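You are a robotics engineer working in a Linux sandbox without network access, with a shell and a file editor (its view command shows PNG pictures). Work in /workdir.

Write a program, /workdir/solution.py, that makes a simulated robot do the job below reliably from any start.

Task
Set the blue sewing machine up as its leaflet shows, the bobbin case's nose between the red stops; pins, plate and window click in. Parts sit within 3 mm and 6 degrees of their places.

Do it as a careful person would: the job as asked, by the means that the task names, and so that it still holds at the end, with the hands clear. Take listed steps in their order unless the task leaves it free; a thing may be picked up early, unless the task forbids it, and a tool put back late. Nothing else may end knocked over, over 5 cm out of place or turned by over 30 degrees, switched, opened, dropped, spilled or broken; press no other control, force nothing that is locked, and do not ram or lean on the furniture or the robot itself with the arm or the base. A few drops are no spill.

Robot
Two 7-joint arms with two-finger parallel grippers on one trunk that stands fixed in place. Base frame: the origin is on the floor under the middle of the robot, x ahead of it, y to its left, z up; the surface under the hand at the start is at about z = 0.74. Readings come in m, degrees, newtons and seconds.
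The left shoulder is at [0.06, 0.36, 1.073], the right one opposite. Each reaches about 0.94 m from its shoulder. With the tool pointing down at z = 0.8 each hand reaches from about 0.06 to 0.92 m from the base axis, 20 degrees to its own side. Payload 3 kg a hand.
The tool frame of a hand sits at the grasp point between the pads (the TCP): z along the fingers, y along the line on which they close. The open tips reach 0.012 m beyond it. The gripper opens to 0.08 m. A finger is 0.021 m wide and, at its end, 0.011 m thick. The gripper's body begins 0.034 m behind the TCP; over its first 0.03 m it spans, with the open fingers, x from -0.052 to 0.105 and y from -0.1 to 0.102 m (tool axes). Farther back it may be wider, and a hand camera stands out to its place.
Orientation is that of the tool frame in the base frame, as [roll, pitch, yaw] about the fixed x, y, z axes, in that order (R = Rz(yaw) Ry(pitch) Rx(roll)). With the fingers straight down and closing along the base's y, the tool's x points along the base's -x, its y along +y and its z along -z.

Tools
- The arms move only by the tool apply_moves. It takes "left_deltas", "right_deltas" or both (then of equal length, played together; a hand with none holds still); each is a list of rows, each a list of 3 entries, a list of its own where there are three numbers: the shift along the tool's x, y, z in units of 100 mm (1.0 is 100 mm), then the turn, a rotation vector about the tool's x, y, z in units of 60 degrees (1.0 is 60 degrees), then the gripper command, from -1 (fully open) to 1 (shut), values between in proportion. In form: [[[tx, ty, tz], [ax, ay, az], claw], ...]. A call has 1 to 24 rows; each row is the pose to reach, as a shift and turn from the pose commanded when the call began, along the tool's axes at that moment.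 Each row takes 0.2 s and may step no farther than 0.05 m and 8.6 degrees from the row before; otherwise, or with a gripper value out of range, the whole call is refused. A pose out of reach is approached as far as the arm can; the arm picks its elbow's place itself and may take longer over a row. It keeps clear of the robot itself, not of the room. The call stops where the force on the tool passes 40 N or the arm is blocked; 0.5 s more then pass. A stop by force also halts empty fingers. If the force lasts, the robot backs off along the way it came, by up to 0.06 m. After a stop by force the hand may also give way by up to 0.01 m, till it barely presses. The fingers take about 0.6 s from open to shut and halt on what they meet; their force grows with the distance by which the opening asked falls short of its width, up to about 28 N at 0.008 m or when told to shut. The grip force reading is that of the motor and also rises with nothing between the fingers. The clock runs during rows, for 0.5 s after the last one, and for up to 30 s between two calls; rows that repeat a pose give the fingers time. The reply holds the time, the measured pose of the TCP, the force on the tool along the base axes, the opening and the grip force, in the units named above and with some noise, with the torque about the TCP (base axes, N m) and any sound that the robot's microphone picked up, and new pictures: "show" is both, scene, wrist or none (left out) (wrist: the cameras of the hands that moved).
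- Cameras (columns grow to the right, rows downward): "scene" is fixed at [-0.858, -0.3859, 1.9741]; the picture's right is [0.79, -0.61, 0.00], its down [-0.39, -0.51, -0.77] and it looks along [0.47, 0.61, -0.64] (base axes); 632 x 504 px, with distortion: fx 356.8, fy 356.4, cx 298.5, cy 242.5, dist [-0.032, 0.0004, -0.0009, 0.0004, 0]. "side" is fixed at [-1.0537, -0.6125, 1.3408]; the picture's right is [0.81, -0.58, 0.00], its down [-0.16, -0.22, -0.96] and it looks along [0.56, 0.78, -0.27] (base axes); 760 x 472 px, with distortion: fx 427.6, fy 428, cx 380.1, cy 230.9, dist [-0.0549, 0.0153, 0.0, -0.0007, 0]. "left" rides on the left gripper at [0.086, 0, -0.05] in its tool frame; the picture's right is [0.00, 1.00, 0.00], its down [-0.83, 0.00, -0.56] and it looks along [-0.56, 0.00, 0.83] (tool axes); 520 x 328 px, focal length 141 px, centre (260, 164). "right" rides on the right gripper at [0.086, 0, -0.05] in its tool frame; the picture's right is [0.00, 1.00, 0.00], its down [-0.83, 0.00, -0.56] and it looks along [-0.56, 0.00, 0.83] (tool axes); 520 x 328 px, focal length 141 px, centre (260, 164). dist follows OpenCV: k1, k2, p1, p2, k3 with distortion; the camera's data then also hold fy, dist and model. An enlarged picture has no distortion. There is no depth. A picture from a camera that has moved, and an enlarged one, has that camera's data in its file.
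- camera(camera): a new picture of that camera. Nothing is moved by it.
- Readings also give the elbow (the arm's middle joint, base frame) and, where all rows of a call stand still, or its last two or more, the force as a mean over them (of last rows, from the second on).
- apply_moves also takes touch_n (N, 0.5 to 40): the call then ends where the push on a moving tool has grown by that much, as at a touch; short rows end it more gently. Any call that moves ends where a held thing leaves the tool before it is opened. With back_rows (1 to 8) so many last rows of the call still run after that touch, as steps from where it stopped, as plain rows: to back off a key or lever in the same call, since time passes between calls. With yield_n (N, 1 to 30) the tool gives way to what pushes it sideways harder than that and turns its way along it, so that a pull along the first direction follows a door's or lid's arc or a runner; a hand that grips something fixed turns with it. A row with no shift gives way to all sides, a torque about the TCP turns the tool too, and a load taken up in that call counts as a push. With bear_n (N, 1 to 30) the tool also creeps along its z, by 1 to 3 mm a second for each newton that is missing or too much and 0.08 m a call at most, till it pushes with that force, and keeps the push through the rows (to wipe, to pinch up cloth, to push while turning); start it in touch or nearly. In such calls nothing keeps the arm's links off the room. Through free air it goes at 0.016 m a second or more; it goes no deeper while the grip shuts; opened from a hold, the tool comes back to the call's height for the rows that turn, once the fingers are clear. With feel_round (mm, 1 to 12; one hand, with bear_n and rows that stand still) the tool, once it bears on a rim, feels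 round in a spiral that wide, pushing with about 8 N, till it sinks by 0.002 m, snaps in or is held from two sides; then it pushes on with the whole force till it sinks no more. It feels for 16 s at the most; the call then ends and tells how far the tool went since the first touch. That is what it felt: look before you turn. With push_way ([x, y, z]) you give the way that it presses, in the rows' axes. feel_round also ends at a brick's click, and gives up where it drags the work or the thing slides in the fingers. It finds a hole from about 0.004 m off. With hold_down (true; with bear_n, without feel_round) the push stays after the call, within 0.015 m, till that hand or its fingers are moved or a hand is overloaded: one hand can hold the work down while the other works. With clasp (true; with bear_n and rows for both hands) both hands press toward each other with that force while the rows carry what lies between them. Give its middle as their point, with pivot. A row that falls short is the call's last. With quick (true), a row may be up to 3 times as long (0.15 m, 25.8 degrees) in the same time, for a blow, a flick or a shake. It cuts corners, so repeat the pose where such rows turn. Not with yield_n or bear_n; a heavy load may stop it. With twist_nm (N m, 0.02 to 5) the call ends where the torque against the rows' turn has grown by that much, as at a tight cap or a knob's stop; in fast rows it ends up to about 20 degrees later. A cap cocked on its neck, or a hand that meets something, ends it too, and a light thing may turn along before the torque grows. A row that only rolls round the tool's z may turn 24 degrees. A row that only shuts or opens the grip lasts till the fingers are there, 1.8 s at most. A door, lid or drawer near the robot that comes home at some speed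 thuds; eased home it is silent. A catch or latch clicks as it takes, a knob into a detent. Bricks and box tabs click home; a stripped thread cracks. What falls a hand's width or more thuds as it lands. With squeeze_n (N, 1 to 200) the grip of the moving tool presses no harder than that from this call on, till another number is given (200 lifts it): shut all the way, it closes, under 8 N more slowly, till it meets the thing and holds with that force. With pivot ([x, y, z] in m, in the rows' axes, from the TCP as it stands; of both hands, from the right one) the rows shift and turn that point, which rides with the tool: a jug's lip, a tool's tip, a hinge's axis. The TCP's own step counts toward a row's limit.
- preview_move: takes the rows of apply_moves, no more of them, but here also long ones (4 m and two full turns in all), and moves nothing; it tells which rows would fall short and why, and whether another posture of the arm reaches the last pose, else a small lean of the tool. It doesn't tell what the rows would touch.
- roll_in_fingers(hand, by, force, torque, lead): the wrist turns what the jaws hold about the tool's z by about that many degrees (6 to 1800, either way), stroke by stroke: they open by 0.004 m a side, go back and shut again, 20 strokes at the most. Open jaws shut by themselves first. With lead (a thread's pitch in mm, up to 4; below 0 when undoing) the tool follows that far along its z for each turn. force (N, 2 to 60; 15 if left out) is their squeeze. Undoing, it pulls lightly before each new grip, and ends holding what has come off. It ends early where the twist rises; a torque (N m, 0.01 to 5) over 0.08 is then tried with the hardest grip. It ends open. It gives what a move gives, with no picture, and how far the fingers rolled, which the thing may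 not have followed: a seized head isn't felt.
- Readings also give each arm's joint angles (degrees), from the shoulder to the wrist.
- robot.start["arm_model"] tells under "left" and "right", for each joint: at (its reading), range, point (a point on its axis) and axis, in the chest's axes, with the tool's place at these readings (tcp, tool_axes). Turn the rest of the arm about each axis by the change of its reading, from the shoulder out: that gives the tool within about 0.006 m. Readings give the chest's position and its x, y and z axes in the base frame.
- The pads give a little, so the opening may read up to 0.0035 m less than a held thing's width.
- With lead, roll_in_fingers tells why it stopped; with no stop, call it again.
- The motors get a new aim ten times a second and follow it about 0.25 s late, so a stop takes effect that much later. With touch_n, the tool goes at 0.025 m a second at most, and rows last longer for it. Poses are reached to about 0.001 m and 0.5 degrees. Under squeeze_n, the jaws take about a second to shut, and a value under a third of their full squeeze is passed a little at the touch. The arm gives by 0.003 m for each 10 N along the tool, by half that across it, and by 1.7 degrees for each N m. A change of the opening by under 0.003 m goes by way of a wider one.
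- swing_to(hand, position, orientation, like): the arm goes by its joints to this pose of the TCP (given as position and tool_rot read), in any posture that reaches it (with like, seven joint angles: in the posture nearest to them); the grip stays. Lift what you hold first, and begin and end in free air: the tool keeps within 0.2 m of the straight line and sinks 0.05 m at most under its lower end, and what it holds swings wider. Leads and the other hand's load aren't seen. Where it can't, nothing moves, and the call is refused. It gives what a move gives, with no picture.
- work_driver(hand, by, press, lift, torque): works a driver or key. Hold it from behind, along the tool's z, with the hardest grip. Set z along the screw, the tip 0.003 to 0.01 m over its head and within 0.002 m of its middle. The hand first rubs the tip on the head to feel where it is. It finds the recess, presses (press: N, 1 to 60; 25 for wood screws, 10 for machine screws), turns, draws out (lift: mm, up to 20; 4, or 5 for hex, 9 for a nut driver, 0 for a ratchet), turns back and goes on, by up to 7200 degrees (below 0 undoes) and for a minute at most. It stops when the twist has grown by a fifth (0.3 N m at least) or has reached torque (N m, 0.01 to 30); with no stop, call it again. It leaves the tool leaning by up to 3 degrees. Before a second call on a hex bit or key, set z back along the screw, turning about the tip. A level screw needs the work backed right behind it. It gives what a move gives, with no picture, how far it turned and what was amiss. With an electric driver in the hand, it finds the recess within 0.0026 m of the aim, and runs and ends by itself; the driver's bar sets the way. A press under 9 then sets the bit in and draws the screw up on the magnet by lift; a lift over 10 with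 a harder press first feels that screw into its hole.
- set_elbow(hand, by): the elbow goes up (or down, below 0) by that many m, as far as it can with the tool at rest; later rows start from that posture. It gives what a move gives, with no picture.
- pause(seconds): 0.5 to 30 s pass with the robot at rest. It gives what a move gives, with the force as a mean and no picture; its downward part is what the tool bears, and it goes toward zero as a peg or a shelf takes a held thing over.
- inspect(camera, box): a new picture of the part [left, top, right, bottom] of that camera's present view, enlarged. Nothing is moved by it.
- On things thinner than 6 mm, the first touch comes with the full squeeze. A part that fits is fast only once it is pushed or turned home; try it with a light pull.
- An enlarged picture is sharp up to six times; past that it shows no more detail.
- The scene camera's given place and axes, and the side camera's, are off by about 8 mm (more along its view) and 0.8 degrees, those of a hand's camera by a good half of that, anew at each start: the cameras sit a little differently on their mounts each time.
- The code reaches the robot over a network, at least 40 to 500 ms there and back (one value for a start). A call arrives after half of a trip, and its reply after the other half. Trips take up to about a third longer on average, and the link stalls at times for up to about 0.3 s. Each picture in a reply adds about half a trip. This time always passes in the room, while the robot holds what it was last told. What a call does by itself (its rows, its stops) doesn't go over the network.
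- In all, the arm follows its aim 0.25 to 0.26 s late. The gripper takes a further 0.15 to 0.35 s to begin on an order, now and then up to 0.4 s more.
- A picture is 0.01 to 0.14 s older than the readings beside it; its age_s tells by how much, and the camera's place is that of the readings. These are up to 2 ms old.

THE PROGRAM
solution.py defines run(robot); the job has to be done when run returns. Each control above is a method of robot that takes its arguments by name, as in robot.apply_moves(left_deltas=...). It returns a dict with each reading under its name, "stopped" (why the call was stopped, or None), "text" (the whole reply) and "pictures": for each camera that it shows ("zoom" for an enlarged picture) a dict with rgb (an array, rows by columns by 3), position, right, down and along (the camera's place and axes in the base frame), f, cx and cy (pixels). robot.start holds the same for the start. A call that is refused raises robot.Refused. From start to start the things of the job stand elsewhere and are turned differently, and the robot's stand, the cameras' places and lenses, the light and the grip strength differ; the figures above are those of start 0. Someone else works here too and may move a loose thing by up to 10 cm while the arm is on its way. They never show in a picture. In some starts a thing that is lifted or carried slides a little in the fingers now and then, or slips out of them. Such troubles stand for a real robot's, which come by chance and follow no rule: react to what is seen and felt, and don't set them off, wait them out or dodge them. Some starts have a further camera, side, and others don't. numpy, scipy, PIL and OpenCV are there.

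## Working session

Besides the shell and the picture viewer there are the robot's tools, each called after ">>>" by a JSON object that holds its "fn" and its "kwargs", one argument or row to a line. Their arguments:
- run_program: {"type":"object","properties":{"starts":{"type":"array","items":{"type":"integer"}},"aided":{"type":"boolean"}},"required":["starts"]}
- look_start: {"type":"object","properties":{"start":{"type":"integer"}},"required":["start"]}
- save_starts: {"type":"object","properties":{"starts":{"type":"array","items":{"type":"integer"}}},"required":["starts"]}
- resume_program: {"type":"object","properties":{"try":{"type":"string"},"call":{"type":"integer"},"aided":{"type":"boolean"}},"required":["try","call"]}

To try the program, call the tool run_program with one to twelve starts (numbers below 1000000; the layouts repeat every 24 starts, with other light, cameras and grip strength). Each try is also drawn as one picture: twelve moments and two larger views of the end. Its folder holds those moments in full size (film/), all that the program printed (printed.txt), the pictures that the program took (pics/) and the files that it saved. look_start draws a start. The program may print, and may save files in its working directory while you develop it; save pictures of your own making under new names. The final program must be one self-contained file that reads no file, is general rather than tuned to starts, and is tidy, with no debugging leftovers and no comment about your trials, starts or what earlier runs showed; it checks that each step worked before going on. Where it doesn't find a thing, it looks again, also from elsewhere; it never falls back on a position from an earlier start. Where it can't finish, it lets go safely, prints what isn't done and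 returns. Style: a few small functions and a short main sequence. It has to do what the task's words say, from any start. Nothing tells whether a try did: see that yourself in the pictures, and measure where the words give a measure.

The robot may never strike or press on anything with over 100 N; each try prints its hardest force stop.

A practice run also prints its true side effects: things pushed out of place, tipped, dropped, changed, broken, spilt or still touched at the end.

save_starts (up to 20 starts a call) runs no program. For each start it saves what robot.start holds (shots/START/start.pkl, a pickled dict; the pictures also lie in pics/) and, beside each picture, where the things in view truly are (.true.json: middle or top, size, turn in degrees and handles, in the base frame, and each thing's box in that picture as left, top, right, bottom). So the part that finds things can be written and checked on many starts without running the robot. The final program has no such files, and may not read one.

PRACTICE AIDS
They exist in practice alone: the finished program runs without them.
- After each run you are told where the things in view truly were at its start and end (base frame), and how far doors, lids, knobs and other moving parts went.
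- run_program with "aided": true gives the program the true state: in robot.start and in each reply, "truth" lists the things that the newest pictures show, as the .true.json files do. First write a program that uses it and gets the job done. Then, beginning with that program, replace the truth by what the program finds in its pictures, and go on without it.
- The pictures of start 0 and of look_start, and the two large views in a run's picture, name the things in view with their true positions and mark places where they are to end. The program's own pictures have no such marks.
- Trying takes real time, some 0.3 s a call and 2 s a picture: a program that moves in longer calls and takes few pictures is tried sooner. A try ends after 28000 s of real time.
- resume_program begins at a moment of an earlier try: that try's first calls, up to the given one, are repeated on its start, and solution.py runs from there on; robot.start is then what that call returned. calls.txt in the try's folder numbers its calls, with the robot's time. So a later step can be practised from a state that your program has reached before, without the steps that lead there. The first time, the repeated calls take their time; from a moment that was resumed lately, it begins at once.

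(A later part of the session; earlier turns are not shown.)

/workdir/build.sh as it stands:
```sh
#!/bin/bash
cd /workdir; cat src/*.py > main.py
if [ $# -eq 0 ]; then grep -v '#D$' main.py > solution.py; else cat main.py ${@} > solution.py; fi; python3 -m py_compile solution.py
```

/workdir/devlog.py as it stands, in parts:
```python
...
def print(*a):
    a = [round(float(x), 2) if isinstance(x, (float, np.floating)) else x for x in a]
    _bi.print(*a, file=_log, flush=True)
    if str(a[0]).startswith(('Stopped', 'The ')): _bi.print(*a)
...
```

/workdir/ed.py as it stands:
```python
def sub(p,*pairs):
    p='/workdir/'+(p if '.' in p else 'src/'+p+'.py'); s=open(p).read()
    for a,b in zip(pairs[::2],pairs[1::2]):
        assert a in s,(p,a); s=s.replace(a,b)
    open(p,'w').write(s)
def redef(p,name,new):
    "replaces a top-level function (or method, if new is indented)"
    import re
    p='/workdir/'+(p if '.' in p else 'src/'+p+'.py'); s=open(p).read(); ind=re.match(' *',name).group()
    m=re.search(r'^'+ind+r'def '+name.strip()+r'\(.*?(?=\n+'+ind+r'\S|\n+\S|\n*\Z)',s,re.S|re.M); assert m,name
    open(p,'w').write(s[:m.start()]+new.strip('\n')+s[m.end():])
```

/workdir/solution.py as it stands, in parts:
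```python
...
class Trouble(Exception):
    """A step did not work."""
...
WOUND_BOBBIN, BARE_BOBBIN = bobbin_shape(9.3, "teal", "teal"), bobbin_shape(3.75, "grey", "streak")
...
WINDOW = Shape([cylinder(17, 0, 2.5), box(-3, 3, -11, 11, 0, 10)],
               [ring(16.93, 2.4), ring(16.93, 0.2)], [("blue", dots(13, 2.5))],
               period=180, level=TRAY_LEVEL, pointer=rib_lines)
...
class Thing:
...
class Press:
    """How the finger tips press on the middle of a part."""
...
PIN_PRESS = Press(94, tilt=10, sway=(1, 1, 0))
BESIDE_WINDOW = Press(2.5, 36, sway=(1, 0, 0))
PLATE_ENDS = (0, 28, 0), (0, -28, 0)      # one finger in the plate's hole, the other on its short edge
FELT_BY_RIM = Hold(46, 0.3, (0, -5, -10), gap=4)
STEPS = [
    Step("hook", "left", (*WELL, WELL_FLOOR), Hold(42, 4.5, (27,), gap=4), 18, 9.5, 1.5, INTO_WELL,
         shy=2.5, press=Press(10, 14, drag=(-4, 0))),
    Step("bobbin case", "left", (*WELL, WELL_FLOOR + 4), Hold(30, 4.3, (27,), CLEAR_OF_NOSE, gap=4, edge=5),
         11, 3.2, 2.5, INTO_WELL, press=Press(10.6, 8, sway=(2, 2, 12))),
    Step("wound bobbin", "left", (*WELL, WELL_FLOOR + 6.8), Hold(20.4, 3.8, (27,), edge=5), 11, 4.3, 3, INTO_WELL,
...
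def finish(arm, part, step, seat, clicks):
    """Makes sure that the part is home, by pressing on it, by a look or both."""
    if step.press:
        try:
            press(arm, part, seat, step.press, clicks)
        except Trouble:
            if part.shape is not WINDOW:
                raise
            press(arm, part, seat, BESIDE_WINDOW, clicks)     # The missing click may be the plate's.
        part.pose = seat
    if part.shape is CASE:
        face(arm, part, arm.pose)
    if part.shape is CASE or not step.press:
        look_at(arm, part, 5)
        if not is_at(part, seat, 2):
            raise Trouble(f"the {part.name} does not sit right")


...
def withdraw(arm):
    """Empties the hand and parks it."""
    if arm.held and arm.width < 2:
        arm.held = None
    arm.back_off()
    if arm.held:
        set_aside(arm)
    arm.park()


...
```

View /workdir/v/a.png

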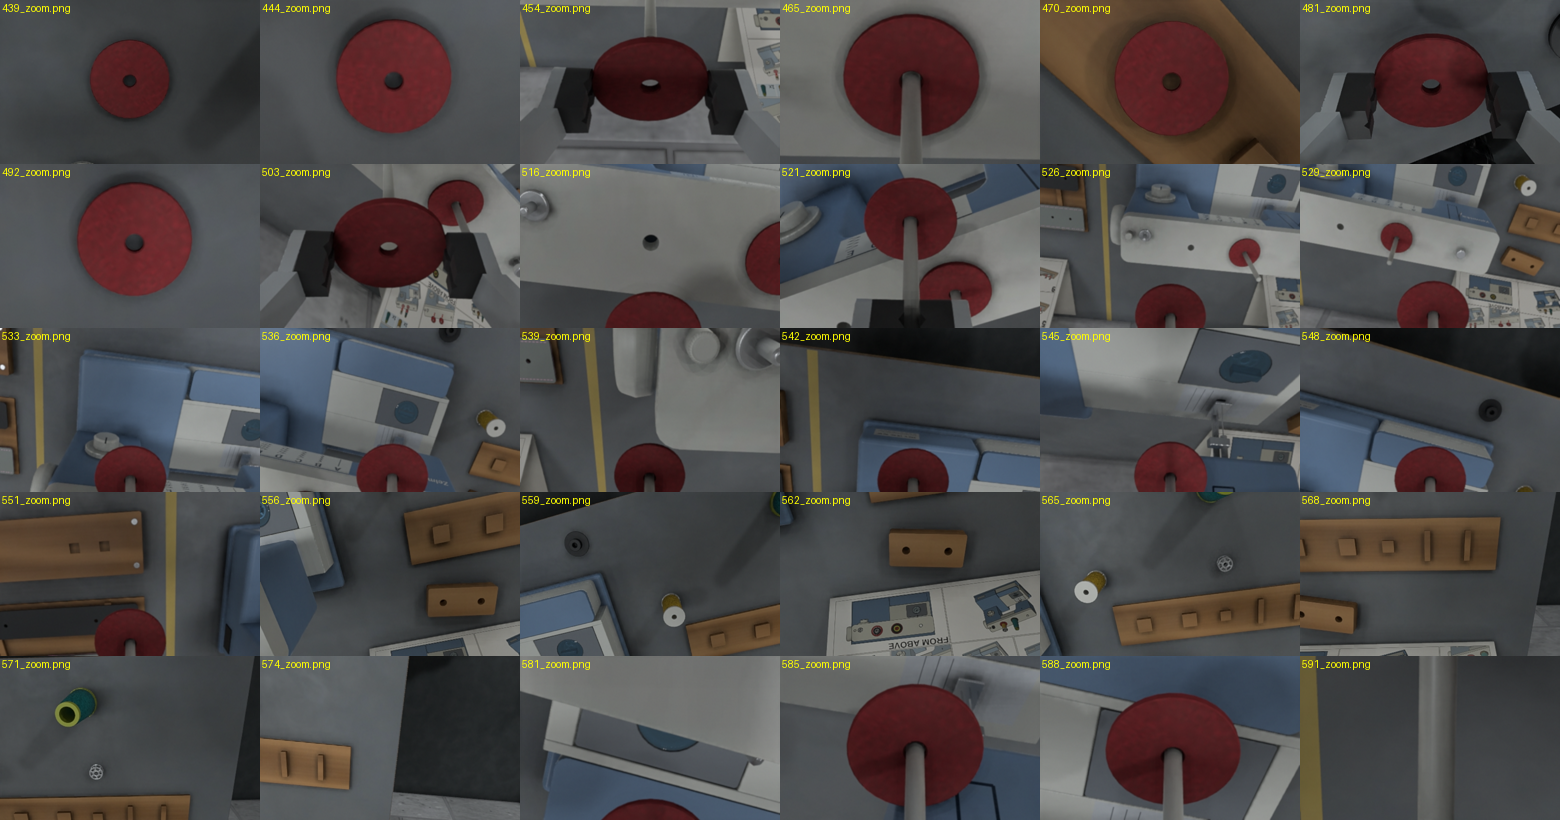

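View /workdir/v/b.png

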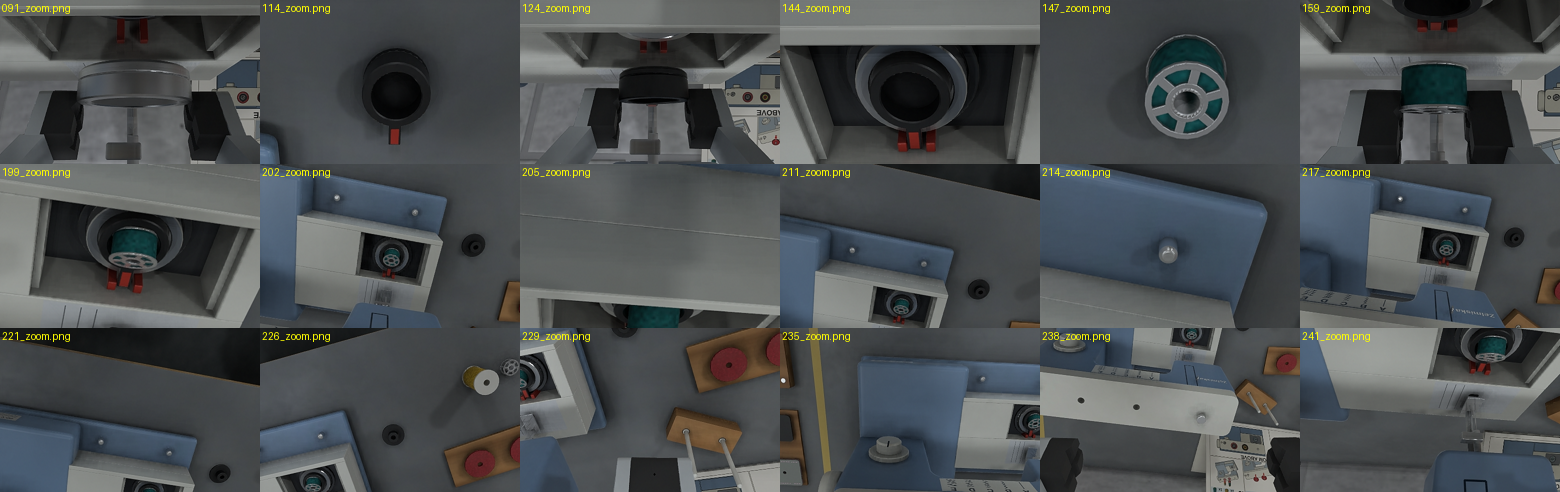

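```bash
cd /workdir; cp -r src src_078; python3 - <<'E'
from ed import *
sub('h_main','''        arm.held = None
    arm.back_off()
''','''        arm.held = None
    if not arm.held and arm.opening == 0 and arm.width > 2:     # Fingers that lose a part shut on what lies behind it.
        arm.set_opening(arm.width + 12)
    arm.back_off()
''')
sub('g_steps','''            if part.shape is not WINDOW:
                raise
            press(arm, part, seat, BESIDE_WINDOW, clicks)     # The missing click may be the plate's.
''','''            if part.shape not in SECOND_PRESSES:
                raise
            press(arm, part, seat, SECOND_PRESSES[part.shape], clicks)
''','''BESIDE_WINDOW = Press(2.5, 36, sway=(1, 0, 0))
''','''# If the first press fails: a tilted bobbin is drawn upright, and the window's missing click may be the plate's.
SECOND_PRESSES = {WOUND_BOBBIN: Press(11.2, drag=(-5, 0)), WINDOW: Press(2.5, 36, sway=(1, 0, 0))}
''')
E
./build.sh; diff final_078.py solution.py; awk 'length>120' solution.py; python3 - <<'E'
import solution as s, numpy as np
print(len(s.SECOND_PRESSES), s.WINDOW in s.SECOND_PRESSES, s.PLATE in s.SECOND_PRESSES, s.BARE_BOBBIN in s.SECOND_PRESSES)
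class A:
    held=None; opening=0; width=5.0
    def set_opening(a,o): print('open',o)
    def back_off(a): print('back')
    def park(a): print('park')
s.withdraw(A())
calls=[]
def press(arm,part,seat,how,clicks):
    calls.append(how)
    if len(calls)==1: raise s.Trouble('x')
s.press=press
s.finish(None,s.Thing('w',s.WOUND_BOBBIN),s.STEPS[2],np.eye(4),0); print(calls)
E
cp solution.py final_079.py
```

```text
1692c1692,1693
< BESIDE_WINDOW = Press(2.5, 36, sway=(1, 0, 0))
---
> # If the first press fails: a tilted bobbin is drawn upright, and the window's missing click may be the plate's.
> SECOND_PRESSES = {WOUND_BOBBIN: Press(11.2, drag=(-5, 0)), WINDOW: Press(2.5, 36, sway=(1, 0, 0))}
1762c1763
<             if part.shape is not WINDOW:
---
>             if part.shape not in SECOND_PRESSES:
1764c1765
<             press(arm, part, seat, BESIDE_WINDOW, clicks)     # The missing click may be the plate's.
---
>             press(arm, part, seat, SECOND_PRESSES[part.shape], clicks)
1792a1794,1795
>     if not arm.held and arm.opening == 0 and arm.width > 2:     # Fingers that lose a part shut on what lies behind it.
>         arm.set_opening(arm.width + 12)
2 True False False
open 17.0
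back
park
[Press(height=11.2, opening=0, tilt=27, yaw=0, sway=(2.5, 2.5, 0), drag=(0, 0)), Press(height=11.2, opening=0, tilt=27, yaw=0, sway=(2.5, 2.5, 0), drag=(-5, 0))]
```

>>> {"fn": "run_program", "kwargs": {
  "starts": [273,274,275,276,277,278,279,280,281,282]
}}

```text
start 273: the program ran to its end; ended at 941 s after 512 calls; force stops 0; side effects: none; picture: runs/079_start273/film.png
truly, at the start (base frame, m): rotary hook middle [0.567, 0.079, 0.746], turned 98.0 degrees; bobbin case middle [0.563, 0.139, 0.746], turned -74.0 degrees; wound bobbin middle [0.564, 0.216, 0.746], turned -118.0 degrees; bare bobbin middle [0.54, 0.259, 0.746], turned 64.0 degrees; flat-bed attachment middle [0.8, 0.276, 0.766], turned 64.0 degrees; spool felt middle [0.687, 0.153, 0.755], turned -91.0 degrees; spool felt middle [0.686, 0.083, 0.755], turned -91.0 degrees; sewing cone middle [0.631, 0.413, 0.788], turned -14.0 degrees; thread spool middle [0.502, -0.03, 0.768], turned 7.0 degrees; spool holder middle [0.595, 0.015, 0.746], turned 150.0 degrees; hook plate middle [0.689, 0.288, 0.755], turned -91.0 degrees; bobbin window middle [0.688, 0.208, 0.758], turned -91.0 degrees; spool pin middle [0.809, 0.136, 0.793], turned -71.0 degrees; spool pin middle [0.828, 0.084, 0.793], turned -71.0 degrees; blue sewing machine stitch dial middle [0.665, -0.312, 0.875], turned to 0.0 degrees (shut 0.0, open 240.0); blue sewing machine middle [0.658, -0.2, 0.869], turned -90.0 degrees
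truly, at the end (base frame, m): rotary hook middle [0.639, -0.095, 0.793], turned -149.0 degrees; bobbin case middle [0.644, -0.096, 0.797], turned -89.0 degrees; wound bobbin middle [0.638, -0.096, 0.8], turned -24.0 degrees; bare bobbin middle [0.697, -0.328, 0.989], turned 156.0 degrees; flat-bed attachment middle [0.585, -0.125, 0.786], turned 90.0 degrees; spool felt middle [0.71, -0.18, 0.982], turned 59.0 degrees; spool felt middle [0.71, -0.26, 0.982], turned -61.0 degrees; sewing cone middle [0.709, -0.18, 1.032], turned 91.0 degrees; thread spool middle [0.71, -0.26, 1.012], turned 98.0 degrees; spool holder middle [0.71, -0.26, 1.046], turned 4.0 degrees; hook plate middle [0.64, -0.095, 0.81], turned -90.0 degrees; bobbin window middle [0.64, -0.095, 0.815], turned -91.0 degrees; spool pin middle [0.71, -0.26, 1.01], turned 63.0 degrees; spool pin middle [0.71, -0.18, 1.009], turned 75.0 degrees; blue sewing machine handwheel middle [0.708, -0.374, 0.925], turned to 0.0 degrees (shut 0.0, open 360.0); blue sewing machine stitch dial middle [0.665, -0.312, 0.875], turned to 0.0 degrees (shut 0.0, open 240.0)
truly, parts that move: blue sewing machine stitch dial turns from 0 (shut) to 240 (open) degrees: 0 at the start, 0 to 0 on the way, 0 at the end; blue sewing machine handwheel turns from 0 (shut) to 360 (open) degrees: 0 at the start, 0 to 0 on the way, 0 at the end
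Trying again: the bobbin case slipped out of the fingers.

start 274: the program ran to its end; ended at 1440 s after 642 calls; force stops 0; side effects: none; picture: runs/079_start274/film.png
truly, at the start (base frame, m): rotary hook middle [0.63, 0.395, 0.746], turned 60.0 degrees; bobbin case middle [0.612, 0.065, 0.746], turned 84.0 degrees; wound bobbin middle [0.627, 0.118, 0.746], turned 71.0 degrees; bare bobbin middle [0.642, 0.248, 0.746], turned -30.0 degrees; flat-bed attachment middle [0.804, 0.403, 0.766], turned 87.0 degrees; spool felt middle [0.728, 0.26, 0.755], turned -90.0 degrees; spool felt middle [0.728, 0.19, 0.755], turned -90.0 degrees; sewing cone middle [0.646, 0.466, 0.788], turned -165.0 degrees; thread spool middle [0.567, 0.141, 0.768], turned -77.0 degrees; spool holder middle [0.55, 0.349, 0.746], turned -154.0 degrees; hook plate middle [0.727, 0.395, 0.755], turned -90.0 degrees; bobbin window middle [0.727, 0.315, 0.758], turned -90.0 degrees; spool pin middle [0.842, 0.187, 0.793], turned -97.0 degrees; blue sewing machine middle [0.708, -0.15, 0.869], turned -90.0 degrees; blue sewing machine stitch dial middle [0.715, -0.262, 0.875], turned to 0.0 degrees (shut 0.0, open 240.0); blue sewing machine handwheel middle [0.758, -0.324, 0.925], turned to 0.0 degrees (shut 0.0, open 360.0)
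truly, at the end (base frame, m): rotary hook middle [0.69, -0.046, 0.793], turned 10.0 degrees; bobbin case middle [0.697, -0.045, 0.797], turned -89.0 degrees; wound bobbin middle [0.691, -0.045, 0.8], turned -102.0 degrees; bare bobbin middle [0.747, -0.278, 0.989], turned -1.0 degrees; flat-bed attachment middle [0.635, -0.075, 0.786], turned 90.0 degrees; spool felt middle [0.76, -0.131, 0.982], turned -165.0 degrees; spool felt middle [0.76, -0.21, 0.982], turned -150.0 degrees; sewing cone middle [0.761, -0.13, 1.032], turned -135.0 degrees; thread spool middle [0.761, -0.21, 1.012], turned -10.0 degrees; spool holder middle [0.762, -0.209, 1.046], turned -96.0 degrees; hook plate middle [0.69, -0.045, 0.81], turned 90.0 degrees; bobbin window middle [0.69, -0.045, 0.815], turned -87.0 degrees; spool pin middle [0.761, -0.21, 1.01], turned 140.0 degrees; blue sewing machine handwheel middle [0.758, -0.324, 0.925], turned to -0.0 degrees (shut 0.0, open 360.0); blue sewing machine stitch dial middle [0.715, -0.262, 0.875], turned to 0.0 degrees (shut 0.0, open 240.0); small parts board middle [0.727, 0.305, 0.746], turned -90.0 degrees
truly, parts that move: blue sewing machine stitch dial turns from 0 (shut) to 240 (open) degrees: 0 at the start, 0 to 0 on the way, 0 at the end; blue sewing machine handwheel turns from 0 (shut) to 360 (open) degrees: 0 at the start, 0 to 0 on the way, -0 at the end
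Trying again: the cone does not sit right.
Trying again: the bare bobbin slipped out of the fingers.

start 275: the program ran to its end; ended at 1004 s after 547 calls; force stops 0; side effects: none; picture: runs/079_start275/film.png
truly, at the start (base frame, m): rotary hook middle [0.552, 0.338, 0.746], turned -15.0 degrees; bobbin case middle [0.621, 0.063, 0.746], turned 38.0 degrees; wound bobbin middle [0.591, 0.164, 0.746], turned 86.0 degrees; bare bobbin middle [0.525, 0.199, 0.746], turned -99.0 degrees; flat-bed attachment middle [0.799, 0.358, 0.766], turned -96.0 degrees; spool felt middle [0.697, 0.224, 0.755], turned -81.0 degrees; spool felt middle [0.708, 0.155, 0.755], turned -81.0 degrees; sewing cone middle [0.82, 0.222, 0.788], turned -109.0 degrees; thread spool middle [0.733, 0.069, 0.768], turned 2.0 degrees; spool holder middle [0.545, 0.112, 0.746], turned 17.0 degrees; hook plate middle [0.676, 0.358, 0.755], turned -81.0 degrees; bobbin window middle [0.689, 0.279, 0.758], turned -81.0 degrees; spool pin middle [0.818, 0.144, 0.793], turned -99.0 degrees; spool pin middle [0.809, 0.09, 0.793], turned -99.0 degrees; blue sewing machine stitch dial middle [0.665, -0.312, 0.875], turned to 0.0 degrees (shut 0.0, open 240.0); blue sewing machine handwheel middle [0.708, -0.374, 0.925], turned to 0.0 degrees (shut 0.0, open 360.0)
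truly, at the end (base frame, m): rotary hook middle [0.639, -0.096, 0.793], turned -57.0 degrees; bobbin case middle [0.644, -0.094, 0.797], turned -90.0 degrees; wound bobbin middle [0.639, -0.095, 0.8], turned 84.0 degrees; bare bobbin middle [0.697, -0.328, 0.989], turned 22.0 degrees; flat-bed attachment middle [0.585, -0.124, 0.786], turned -90.0 degrees; spool felt middle [0.71, -0.26, 0.982], turned 99.0 degrees; spool felt middle [0.71, -0.18, 0.982], turned 54.0 degrees; sewing cone middle [0.71, -0.181, 1.032], turned -79.0 degrees; thread spool middle [0.71, -0.26, 1.012], turned 32.0 degrees; spool holder middle [0.71, -0.261, 1.046], turned -177.0 degrees; hook plate middle [0.64, -0.095, 0.81], turned -90.0 degrees; bobbin window middle [0.64, -0.095, 0.815], turned -90.0 degrees; spool pin middle [0.71, -0.26, 1.01], turned 79.0 degrees; blue sewing machine handwheel middle [0.708, -0.374, 0.925], turned to -0.0 degrees (shut 0.0, open 360.0); blue sewing machine stitch dial middle [0.665, -0.312, 0.875], turned to 0.0 degrees (shut 0.0, open 240.0); blue sewing machine middle [0.658, -0.2, 0.869], turned -90.0 degrees
truly, parts that move: blue sewing machine stitch dial turns from 0 (shut) to 240 (open) degrees: 0 at the start, 0 to 0 on the way, 0 at the end; blue sewing machine handwheel turns from 0 (shut) to 360 (open) degrees: 0 at the start, 0 to 0 on the way, -0 at the end

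start 276: the program ran to its end; ended at 2212 s after 1013 calls; force stops 0; side effects: none; picture: runs/079_start276/film.png
truly, at the start (base frame, m): rotary hook middle [0.615, 0.059, 0.746], turned 81.0 degrees; bobbin case middle [0.76, 0.032, 0.746], turned -90.0 degrees; wound bobbin middle [0.645, 0.207, 0.746], turned -124.0 degrees; bare bobbin middle [0.622, 0.288, 0.746], turned -91.0 degrees; flat-bed attachment middle [0.854, 0.296, 0.766], turned 108.0 degrees; spool felt middle [0.745, 0.184, 0.755], turned -91.0 degrees; spool felt middle [0.744, 0.114, 0.755], turned -91.0 degrees; sewing cone middle [0.637, 0.406, 0.788], turned 50.0 degrees; thread spool middle [0.857, -0.095, 0.768], turned 92.0 degrees; spool holder middle [0.58, 0.147, 0.746], turned 147.0 degrees; hook plate middle [0.746, 0.319, 0.755], turned -91.0 degrees; bobbin window middle [0.745, 0.239, 0.758], turned -91.0 degrees; spool pin middle [0.862, 0.144, 0.793], turned -101.0 degrees; spool pin middle [0.852, 0.09, 0.793], turned -101.0 degrees; blue sewing machine stitch dial middle [0.715, -0.312, 0.875], turned to 0.0 degrees (shut 0.0, open 240.0); blue sewing machine handwheel middle [0.758, -0.374, 0.925], turned to 0.0 degrees (shut 0.0, open 360.0)
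truly, at the end (base frame, m): rotary hook middle [0.69, -0.095, 0.793], turned 74.0 degrees; bobbin case middle [0.695, -0.095, 0.797], turned -90.0 degrees; wound bobbin middle [0.69, -0.095, 0.8], turned -19.0 degrees; bare bobbin middle [0.747, -0.328, 0.989], turned -23.0 degrees; flat-bed attachment middle [0.635, -0.125, 0.786], turned 90.0 degrees; spool felt middle [0.76, -0.181, 0.982], turned 120.0 degrees; spool felt middle [0.76, -0.261, 0.982], turned 127.0 degrees; sewing cone middle [0.758, -0.182, 1.032], turned 83.0 degrees; thread spool middle [0.761, -0.26, 1.012], turned -98.0 degrees; spool holder middle [0.76, -0.261, 1.046], turned -165.0 degrees; hook plate middle [0.69, -0.095, 0.81], turned -90.0 degrees; bobbin window middle [0.69, -0.095, 0.815], turned -90.0 degrees; spool pin middle [0.76, -0.26, 1.009], turned 105.0 degrees; spool pin middle [0.76, -0.18, 1.009], turned 120.0 degrees; blue sewing machine handwheel middle [0.758, -0.374, 0.925], turned to 0.0 degrees (shut 0.0, open 360.0); blue sewing machine stitch dial middle [0.715, -0.312, 0.875], turned to 0.0 degrees (shut 0.0, open 240.0)
truly, parts that move: blue sewing machine stitch dial turns from 0 (shut) to 240 (open) degrees: 0 at the start, 0 to 0 on the way, 0 at the end; blue sewing machine handwheel turns from 0 (shut) to 360 (open) degrees: 0 at the start, 0 to 0 on the way, 0 at the end
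Trying again: the wound bobbin slipped out of the fingers.
Trying again: the attachment slipped out of the fingers.
Trying again: the fingers missed the attachment.
Trying again: the spool slipped out of the fingers.
Trying again: neither hand can get at the spool.
Trying again: neither hand can get at the spool.
Trying again: neither hand can get at the spool.
Trying again: the bare bobbin slipped out of the fingers.
Trying again: neither hand can get at the bare bobbin.
Trying again: the bare bobbin is not where it should be.
Trying again: the bare bobbin slipped out of the fingers.
Trying again: neither hand can get at the bare bobbin.

start 277: the program ran to its end; ended at 1001 s after 522 calls; force stops 0; side effects: none; picture: runs/079_start277/film.png
truly, at the start (base frame, m): rotary hook middle [0.59, -0.017, 0.746], turned -153.0 degrees; bobbin case middle [0.557, 0.095, 0.746], turned 12.0 degrees; wound bobbin middle [0.614, 0.2, 0.746], turned -70.0 degrees; bare bobbin middle [0.582, 0.289, 0.746], turned -177.0 degrees; flat-bed attachment middle [0.803, 0.251, 0.766], turned -88.0 degrees; spool felt middle [0.691, 0.08, 0.755], turned -96.0 degrees; spool felt middle [0.684, 0.011, 0.755], turned -96.0 degrees; sewing cone middle [0.516, 0.221, 0.788], turned -39.0 degrees; thread spool middle [0.526, -0.025, 0.768], turned -88.0 degrees; spool holder middle [0.498, 0.132, 0.746], turned -63.0 degrees; hook plate middle [0.704, 0.215, 0.755], turned -96.0 degrees; bobbin window middle [0.696, 0.135, 0.758], turned -96.0 degrees; spool pin middle [0.8, 0.047, 0.793], turned -86.0 degrees; spool pin middle [0.804, -0.008, 0.793], turned -86.0 degrees; blue sewing machine stitch dial middle [0.665, -0.362, 0.875], turned to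 0.0 degrees (shut 0.0, open 240.0); blue sewing machine middle [0.658, -0.25, 0.869], turned -90.0 degrees
truly, at the end (base frame, m): rotary hook middle [0.64, -0.144, 0.793], turned -47.0 degrees; bobbin case middle [0.645, -0.144, 0.797], turned -92.0 degrees; wound bobbin middle [0.64, -0.144, 0.8], turned 66.0 degrees; bare bobbin middle [0.697, -0.378, 0.989], turned -124.0 degrees; flat-bed attachment middle [0.585, -0.175, 0.786], turned 90.0 degrees; spool felt middle [0.71, -0.23, 0.982], turned -140.0 degrees; spool felt middle [0.711, -0.31, 0.982], turned -16.0 degrees; sewing cone middle [0.709, -0.231, 1.032], turned -98.0 degrees; thread spool middle [0.71, -0.31, 1.012], turned 31.0 degrees; spool holder middle [0.71, -0.31, 1.046], turned 133.0 degrees; hook plate middle [0.64, -0.145, 0.81], turned -90.0 degrees; bobbin window middle [0.64, -0.145, 0.815], turned 90.0 degrees; spool pin middle [0.71, -0.31, 1.01], turned 67.0 degrees; spool pin middle [0.71, -0.23, 1.009], turned 135.0 degrees; blue sewing machine handwheel middle [0.708, -0.424, 0.925], turned to -0.0 degrees (shut 0.0, open 360.0); blue sewing machine stitch dial middle [0.665, -0.362, 0.875], turned to 0.0 degrees (shut 0.0, open 240.0)
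truly, parts that move: blue sewing machine stitch dial turns from 0 (shut) to 240 (open) degrees: 0 at the start, 0 to 0 on the way, 0 at the end; blue sewing machine handwheel turns from 0 (shut) to 360 (open) degrees: 0 at the start, 0 to 0 on the way, -0 at the end
Trying again: the fingers missed the attachment.

start 278: the program ran to its end; ended at 1371 s after 664 calls; force stops 0; side effects: none; picture: runs/079_start278/film.png
truly, at the start (base frame, m): rotary hook middle [0.737, -0.026, 0.746], turned -128.0 degrees; bobbin case middle [0.635, 0.047, 0.746], turned -93.0 degrees; wound bobbin middle [0.564, 0.065, 0.746], turned -81.0 degrees; bare bobbin middle [0.68, 0.254, 0.746], turned 4.0 degrees; flat-bed attachment middle [0.857, 0.265, 0.766], turned -80.0 degrees; spool felt middle [0.751, 0.138, 0.755], turned -92.0 degrees; spool felt middle [0.748, 0.069, 0.755], turned -92.0 degrees; sewing cone middle [0.649, 0.343, 0.788], turned 11.0 degrees; thread spool middle [0.848, 0.135, 0.768], turned 87.0 degrees; spool holder middle [0.579, 0.135, 0.746], turned -27.0 degrees; hook plate middle [0.757, 0.273, 0.755], turned -92.0 degrees; bobbin window middle [0.753, 0.193, 0.758], turned -92.0 degrees; spool pin middle [0.895, 0.022, 0.793], turned -102.0 degrees; spool pin middle [0.883, -0.031, 0.793], turned -102.0 degrees; blue sewing machine stitch dial middle [0.715, -0.362, 0.875], turned to 0.0 degrees (shut 0.0, open 240.0); blue sewing machine handwheel middle [0.758, -0.424, 0.925], turned to 0.0 degrees (shut 0.0, open 360.0)
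truly, at the end (base frame, m): rotary hook middle [0.689, -0.145, 0.793], turned -56.0 degrees; bobbin case middle [0.693, -0.145, 0.797], turned -87.0 degrees; wound bobbin middle [0.688, -0.146, 0.8], turned -80.0 degrees; bare bobbin middle [0.747, -0.378, 0.989], turned 51.0 degrees; flat-bed attachment middle [0.635, -0.175, 0.786], turned 89.0 degrees; spool felt middle [0.76, -0.31, 0.982], turned 134.0 degrees; spool felt middle [0.759, -0.231, 0.982], turned 134.0 degrees; sewing cone middle [0.759, -0.23, 1.032], turned 49.0 degrees; thread spool middle [0.759, -0.31, 1.012], turned 86.0 degrees; spool holder middle [0.759, -0.31, 1.046], turned 21.0 degrees; hook plate middle [0.69, -0.145, 0.81], turned -90.0 degrees; bobbin window middle [0.69, -0.145, 0.815], turned -90.0 degrees; spool pin middle [0.759, -0.31, 1.01], turned 12.0 degrees; spool pin middle [0.76, -0.23, 1.009], turned 121.0 degrees; blue sewing machine handwheel middle [0.758, -0.424, 0.925], turned to -0.0 degrees (shut 0.0, open 360.0); blue sewing machine stitch dial middle [0.715, -0.362, 0.875], turned to 0.0 degrees (shut 0.0, open 240.0)
truly, parts that move: blue sewing machine stitch dial turns from 0 (shut) to 240 (open) degrees: 0 at the start, 0 to 0 on the way, 0 at the end; blue sewing machine handwheel turns from 0 (shut) to 360 (open) degrees: 0 at the start, 0 to 0 on the way, -0 at the end
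Trying again: the right pin is not home.

start 279: the program ran to its end; ended at 1139 s after 572 calls; force stops 0; side effects: none; picture: runs/079_start279/film.png
truly, at the start (base frame, m): rotary hook middle [0.587, -0.086, 0.746], turned 120.0 degrees; bobbin case middle [0.565, 0.033, 0.746], turned -20.0 degrees; wound bobbin middle [0.602, 0.135, 0.746], turned -105.0 degrees; bare bobbin middle [0.512, 0.21, 0.746], turned -83.0 degrees; flat-bed attachment middle [0.8, 0.156, 0.766], turned 85.0 degrees; spool felt middle [0.693, 0.107, 0.755], turned -97.0 degrees; spool felt middle [0.684, 0.038, 0.755], turned -97.0 degrees; sewing cone middle [0.589, 0.258, 0.788], turned -76.0 degrees; thread spool middle [0.735, -0.067, 0.768], turned -29.0 degrees; spool holder middle [0.521, 0.1, 0.746], turned 155.0 degrees; hook plate middle [0.71, 0.241, 0.755], turned -97.0 degrees; bobbin window middle [0.7, 0.162, 0.758], turned -97.0 degrees; spool pin middle [0.821, 0.036, 0.793], turned -94.0 degrees; spool pin middle [0.817, -0.018, 0.793], turned -94.0 degrees; blue sewing machine stitch dial middle [0.665, -0.412, 0.875], turned to 0.0 degrees (shut 0.0, open 240.0); blue sewing machine middle [0.658, -0.3, 0.869], turned -90.0 degrees
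truly, at the end (base frame, m): rotary hook middle [0.64, -0.195, 0.793], turned -136.0 degrees; bobbin case middle [0.645, -0.196, 0.797], turned -90.0 degrees; wound bobbin middle [0.64, -0.195, 0.8], turned -133.0 degrees; bare bobbin middle [0.697, -0.428, 0.989], turned 21.0 degrees; flat-bed attachment middle [0.585, -0.225, 0.786], turned 90.0 degrees; spool felt middle [0.71, -0.359, 0.982], turned 152.0 degrees; spool felt middle [0.709, -0.281, 0.982], turned -159.0 degrees; sewing cone middle [0.709, -0.28, 1.032], turned -164.0 degrees; thread spool middle [0.709, -0.36, 1.012], turned 110.0 degrees; spool holder middle [0.709, -0.36, 1.046], turned -24.0 degrees; hook plate middle [0.64, -0.195, 0.81], turned -90.0 degrees; bobbin window middle [0.64, -0.195, 0.815], turned -89.0 degrees; spool pin middle [0.709, -0.36, 1.01], turned 132.0 degrees; spool pin middle [0.71, -0.28, 1.009], turned 105.0 degrees; blue sewing machine handwheel middle [0.708, -0.474, 0.925], turned to -0.0 degrees (shut 0.0, open 360.0); blue sewing machine stitch dial middle [0.665, -0.412, 0.875], turned to 0.0 degrees (shut 0.0, open 240.0)
truly, parts that move: blue sewing machine stitch dial turns from 0 (shut) to 240 (open) degrees: 0 at the start, 0 to 0 on the way, 0 at the end; blue sewing machine handwheel turns from 0 (shut) to 360 (open) degrees: 0 at the start, 0 to 0 on the way, -0 at the end
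Trying again: the finger has slid off the lip of the plate's hole.
Trying again: the right felt slipped out of the fingers.

start 280: the program ran to its end; ended at 1230 s after 568 calls; force stops 0; side effects: none; picture: runs/079_start280/film.png
truly, at the start (base frame, m): rotary hook middle [0.51, 0.028, 0.746], turned -134.0 degrees; bobbin case middle [0.58, 0.054, 0.746], turned -51.0 degrees; wound bobbin middle [0.522, 0.096, 0.746], turned 66.0 degrees; bare bobbin middle [0.568, 0.273, 0.746], turned -128.0 degrees; flat-bed attachment middle [0.802, 0.201, 0.766], turned -89.0 degrees; spool felt middle [0.696, 0.148, 0.755], turned -90.0 degrees; spool felt middle [0.695, 0.078, 0.755], turned -90.0 degrees; sewing cone middle [0.597, -0.035, 0.788], turned 21.0 degrees; thread spool middle [0.819, -0.09, 0.768], turned -120.0 degrees; spool holder middle [0.617, 0.181, 0.746], turned -40.0 degrees; hook plate middle [0.696, 0.283, 0.755], turned -90.0 degrees; bobbin window middle [0.696, 0.203, 0.758], turned -90.0 degrees; spool pin middle [0.792, 0.04, 0.793], turned -92.0 degrees; spool pin middle [0.791, -0.015, 0.793], turned -92.0 degrees; blue sewing machine stitch dial middle [0.665, -0.362, 0.875], turned to 0.0 degrees (shut 0.0, open 240.0); blue sewing machine handwheel middle [0.708, -0.424, 0.925], turned to 0.0 degrees (shut 0.0, open 360.0)
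truly, at the end (base frame, m): rotary hook middle [0.641, -0.144, 0.793], turned 1.0 degrees; bobbin case middle [0.646, -0.145, 0.797], turned -91.0 degrees; wound bobbin middle [0.64, -0.145, 0.8], turned -101.0 degrees; bare bobbin middle [0.697, -0.378, 0.989], turned -53.0 degrees; flat-bed attachment middle [0.585, -0.175, 0.786], turned -90.0 degrees; spool felt middle [0.71, -0.23, 0.982], turned 45.0 degrees; spool felt middle [0.71, -0.31, 0.982], turned -60.0 degrees; sewing cone middle [0.712, -0.23, 1.032], turned 111.0 degrees; thread spool middle [0.71, -0.31, 1.012], turned -51.0 degrees; spool holder middle [0.71, -0.31, 1.046], turned -25.0 degrees; hook plate middle [0.64, -0.145, 0.81], turned -90.0 degrees; bobbin window middle [0.64, -0.145, 0.815], turned -91.0 degrees; spool pin middle [0.71, -0.31, 1.01], turned 136.0 degrees; spool pin middle [0.71, -0.23, 1.009], turned 136.0 degrees; blue sewing machine handwheel middle [0.708, -0.424, 0.925], turned to -0.0 degrees (shut 0.0, open 360.0); blue sewing machine stitch dial middle [0.665, -0.362, 0.875], turned to 0.0 degrees (shut 0.0, open 240.0)
truly, parts that move: blue sewing machine stitch dial turns from 0 (shut) to 240 (open) degrees: 0 at the start, 0 to 0 on the way, 0 at the end; blue sewing machine handwheel turns from 0 (shut) to 360 (open) degrees: 0 at the start, 0 to 0 on the way, -0 at the end

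start 281: the program ran to its end; ended at 1415 s after 581 calls; force stops 0; side effects: none; picture: runs/079_start281/film.png
truly, at the start (base frame, m): rotary hook middle [0.614, 0.229, 0.746], turned 5.0 degrees; bobbin case middle [0.667, -0.046, 0.746], turned 177.0 degrees; wound bobbin middle [0.626, 0.028, 0.746], turned 180.0 degrees; bare bobbin middle [0.582, 0.1, 0.746], turned -61.0 degrees; flat-bed attachment middle [0.821, 0.215, 0.766], turned -71.0 degrees; spool felt middle [0.705, 0.114, 0.755], turned -95.0 degrees; spool felt middle [0.699, 0.044, 0.755], turned -95.0 degrees; sewing cone middle [0.596, 0.311, 0.788], turned 68.0 degrees; thread spool middle [0.807, -0.13, 0.768], turned 154.0 degrees; spool holder middle [0.576, 0.0, 0.746], turned -43.0 degrees; hook plate middle [0.717, 0.249, 0.755], turned -95.0 degrees; bobbin window middle [0.71, 0.169, 0.758], turned -95.0 degrees; spool pin middle [0.795, 0.03, 0.793], turned -90.0 degrees; spool pin middle [0.795, -0.025, 0.793], turned -90.0 degrees; blue sewing machine middle [0.658, -0.3, 0.869], turned -90.0 degrees; small parts board middle [0.709, 0.159, 0.746], turned -95.0 degrees
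truly, at the end (base frame, m): rotary hook middle [0.639, -0.195, 0.793], turned -35.0 degrees; bobbin case middle [0.644, -0.195, 0.797], turned -92.0 degrees; wound bobbin middle [0.637, -0.196, 0.8], turned -179.0 degrees; bare bobbin middle [0.697, -0.428, 0.989], turned 74.0 degrees; flat-bed attachment middle [0.585, -0.226, 0.786], turned -90.0 degrees; spool felt middle [0.71, -0.36, 0.982], turned 90.0 degrees; spool felt middle [0.71, -0.28, 0.982], turned -125.0 degrees; sewing cone middle [0.71, -0.279, 1.032], turned -164.0 degrees; thread spool middle [0.71, -0.36, 1.012], turned 20.0 degrees; spool holder middle [0.711, -0.361, 1.046], turned -133.0 degrees; hook plate middle [0.64, -0.195, 0.81], turned -90.0 degrees; bobbin window middle [0.64, -0.195, 0.815], turned -94.0 degrees; spool pin middle [0.71, -0.36, 1.01], turned 144.0 degrees; spool pin middle [0.71, -0.28, 1.009], turned 150.0 degrees; blue sewing machine handwheel middle [0.708, -0.474, 0.925], turned to 0.0 degrees (shut 0.0, open 360.0); blue sewing machine stitch dial middle [0.665, -0.412, 0.875], turned to 0.0 degrees (shut 0.0, open 240.0)
truly, parts that move: blue sewing machine stitch dial turns from 0 (shut) to 240 (open) degrees: 0 at the start, 0 to 0 on the way, 0 at the end; blue sewing machine handwheel turns from 0 (shut) to 360 (open) degrees: 0 at the start, 0 to 0 on the way, 0 at the end
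Trying again: the spool is not where it should be.

start 282: the program ran to its end; ended at 2009 s after 1173 calls; force stops 0; side effects: none; picture: runs/079_start282/film.png
truly, at the start (base frame, m): rotary hook middle [0.562, -0.002, 0.746], turned -48.0 degrees; bobbin case middle [0.565, 0.091, 0.746], turned 111.0 degrees; wound bobbin middle [0.596, 0.178, 0.746], turned 0.0 degrees; bare bobbin middle [0.604, 0.324, 0.746], turned 42.0 degrees; flat-bed attachment middle [0.784, 0.282, 0.766], turned -96.0 degrees; spool felt middle [0.683, 0.097, 0.755], turned -94.0 degrees; spool felt middle [0.679, 0.027, 0.755], turned -94.0 degrees; sewing cone middle [0.536, 0.266, 0.788], turned -58.0 degrees; thread spool middle [0.809, -0.136, 0.768], turned 70.0 degrees; spool holder middle [0.546, 0.176, 0.746], turned 124.0 degrees; hook plate middle [0.692, 0.231, 0.755], turned -94.0 degrees; bobbin window middle [0.687, 0.151, 0.758], turned -94.0 degrees; spool pin middle [0.775, 0.068, 0.793], turned -87.0 degrees; spool pin middle [0.778, 0.013, 0.793], turned -87.0 degrees; blue sewing machine middle [0.658, -0.25, 0.869], turned -90.0 degrees; blue sewing machine stitch dial middle [0.665, -0.362, 0.875], turned to 0.0 degrees (shut 0.0, open 240.0)
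truly, at the end (base frame, m): rotary hook middle [0.641, -0.145, 0.793], turned -49.0 degrees; bobbin case middle [0.646, -0.144, 0.797], turned -90.0 degrees; wound bobbin middle [0.64, -0.144, 0.8], turned -86.0 degrees; bare bobbin middle [0.604, 0.324, 0.746], turned 42.0 degrees; flat-bed attachment middle [0.784, 0.282, 0.766], turned -96.0 degrees; spool felt middle [0.683, 0.096, 0.755], turned -94.0 degrees; spool felt middle [0.679, 0.027, 0.755], turned -94.0 degrees; sewing cone middle [0.536, 0.266, 0.788], turned -58.0 degrees; thread spool middle [0.809, -0.136, 0.768], turned 70.0 degrees; spool holder middle [0.546, 0.176, 0.746], turned 124.0 degrees; hook plate middle [0.64, -0.145, 0.81], turned -90.0 degrees; bobbin window middle [0.655, -0.145, 0.817], turned 86.0 degrees; spool pin middle [0.775, 0.068, 0.793], turned -87.0 degrees; spool pin middle [0.778, 0.013, 0.793], turned -87.0 degrees; blue sewing machine handwheel middle [0.708, -0.424, 0.925], turned to 0.0 degrees (shut 0.0, open 360.0); blue sewing machine stitch dial middle [0.665, -0.362, 0.875], turned to 0.0 degrees (shut 0.0, open 240.0)
truly, parts that move: blue sewing machine stitch dial turns from 0 (shut) to 240 (open) degrees: 0 at the start, 0 to 0 on the way, 0 at the end; blue sewing machine handwheel turns from 0 (shut) to 360 (open) degrees: 0 at the start, 0 to 0 on the way, 0 at the end
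Trying again: the plate is not home.
Trying again: the plate slipped out of the fingers.
Trying again: the finger has slid off the lip of the plate's hole.
Trying again: the plate is not home.
Trying again: the window is not home.
Trying again: the fingers missed the window.
Trying again: the window is not home.
Trying again: the fingers missed the window.
Trying again: the window is not home.
Trying again: neither hand can get at the window.
Trying again: neither hand can get at the window.
Trying again: neither hand can get at the window.
Trying again: neither hand can get at the window.
Trying again: neither hand can get at the window.
Stopped: the window could not be fitted. Not fitted: window, attachment, right pin, left pin, left felt, right felt, spool, cone, bare bobbin, spool holder.
```

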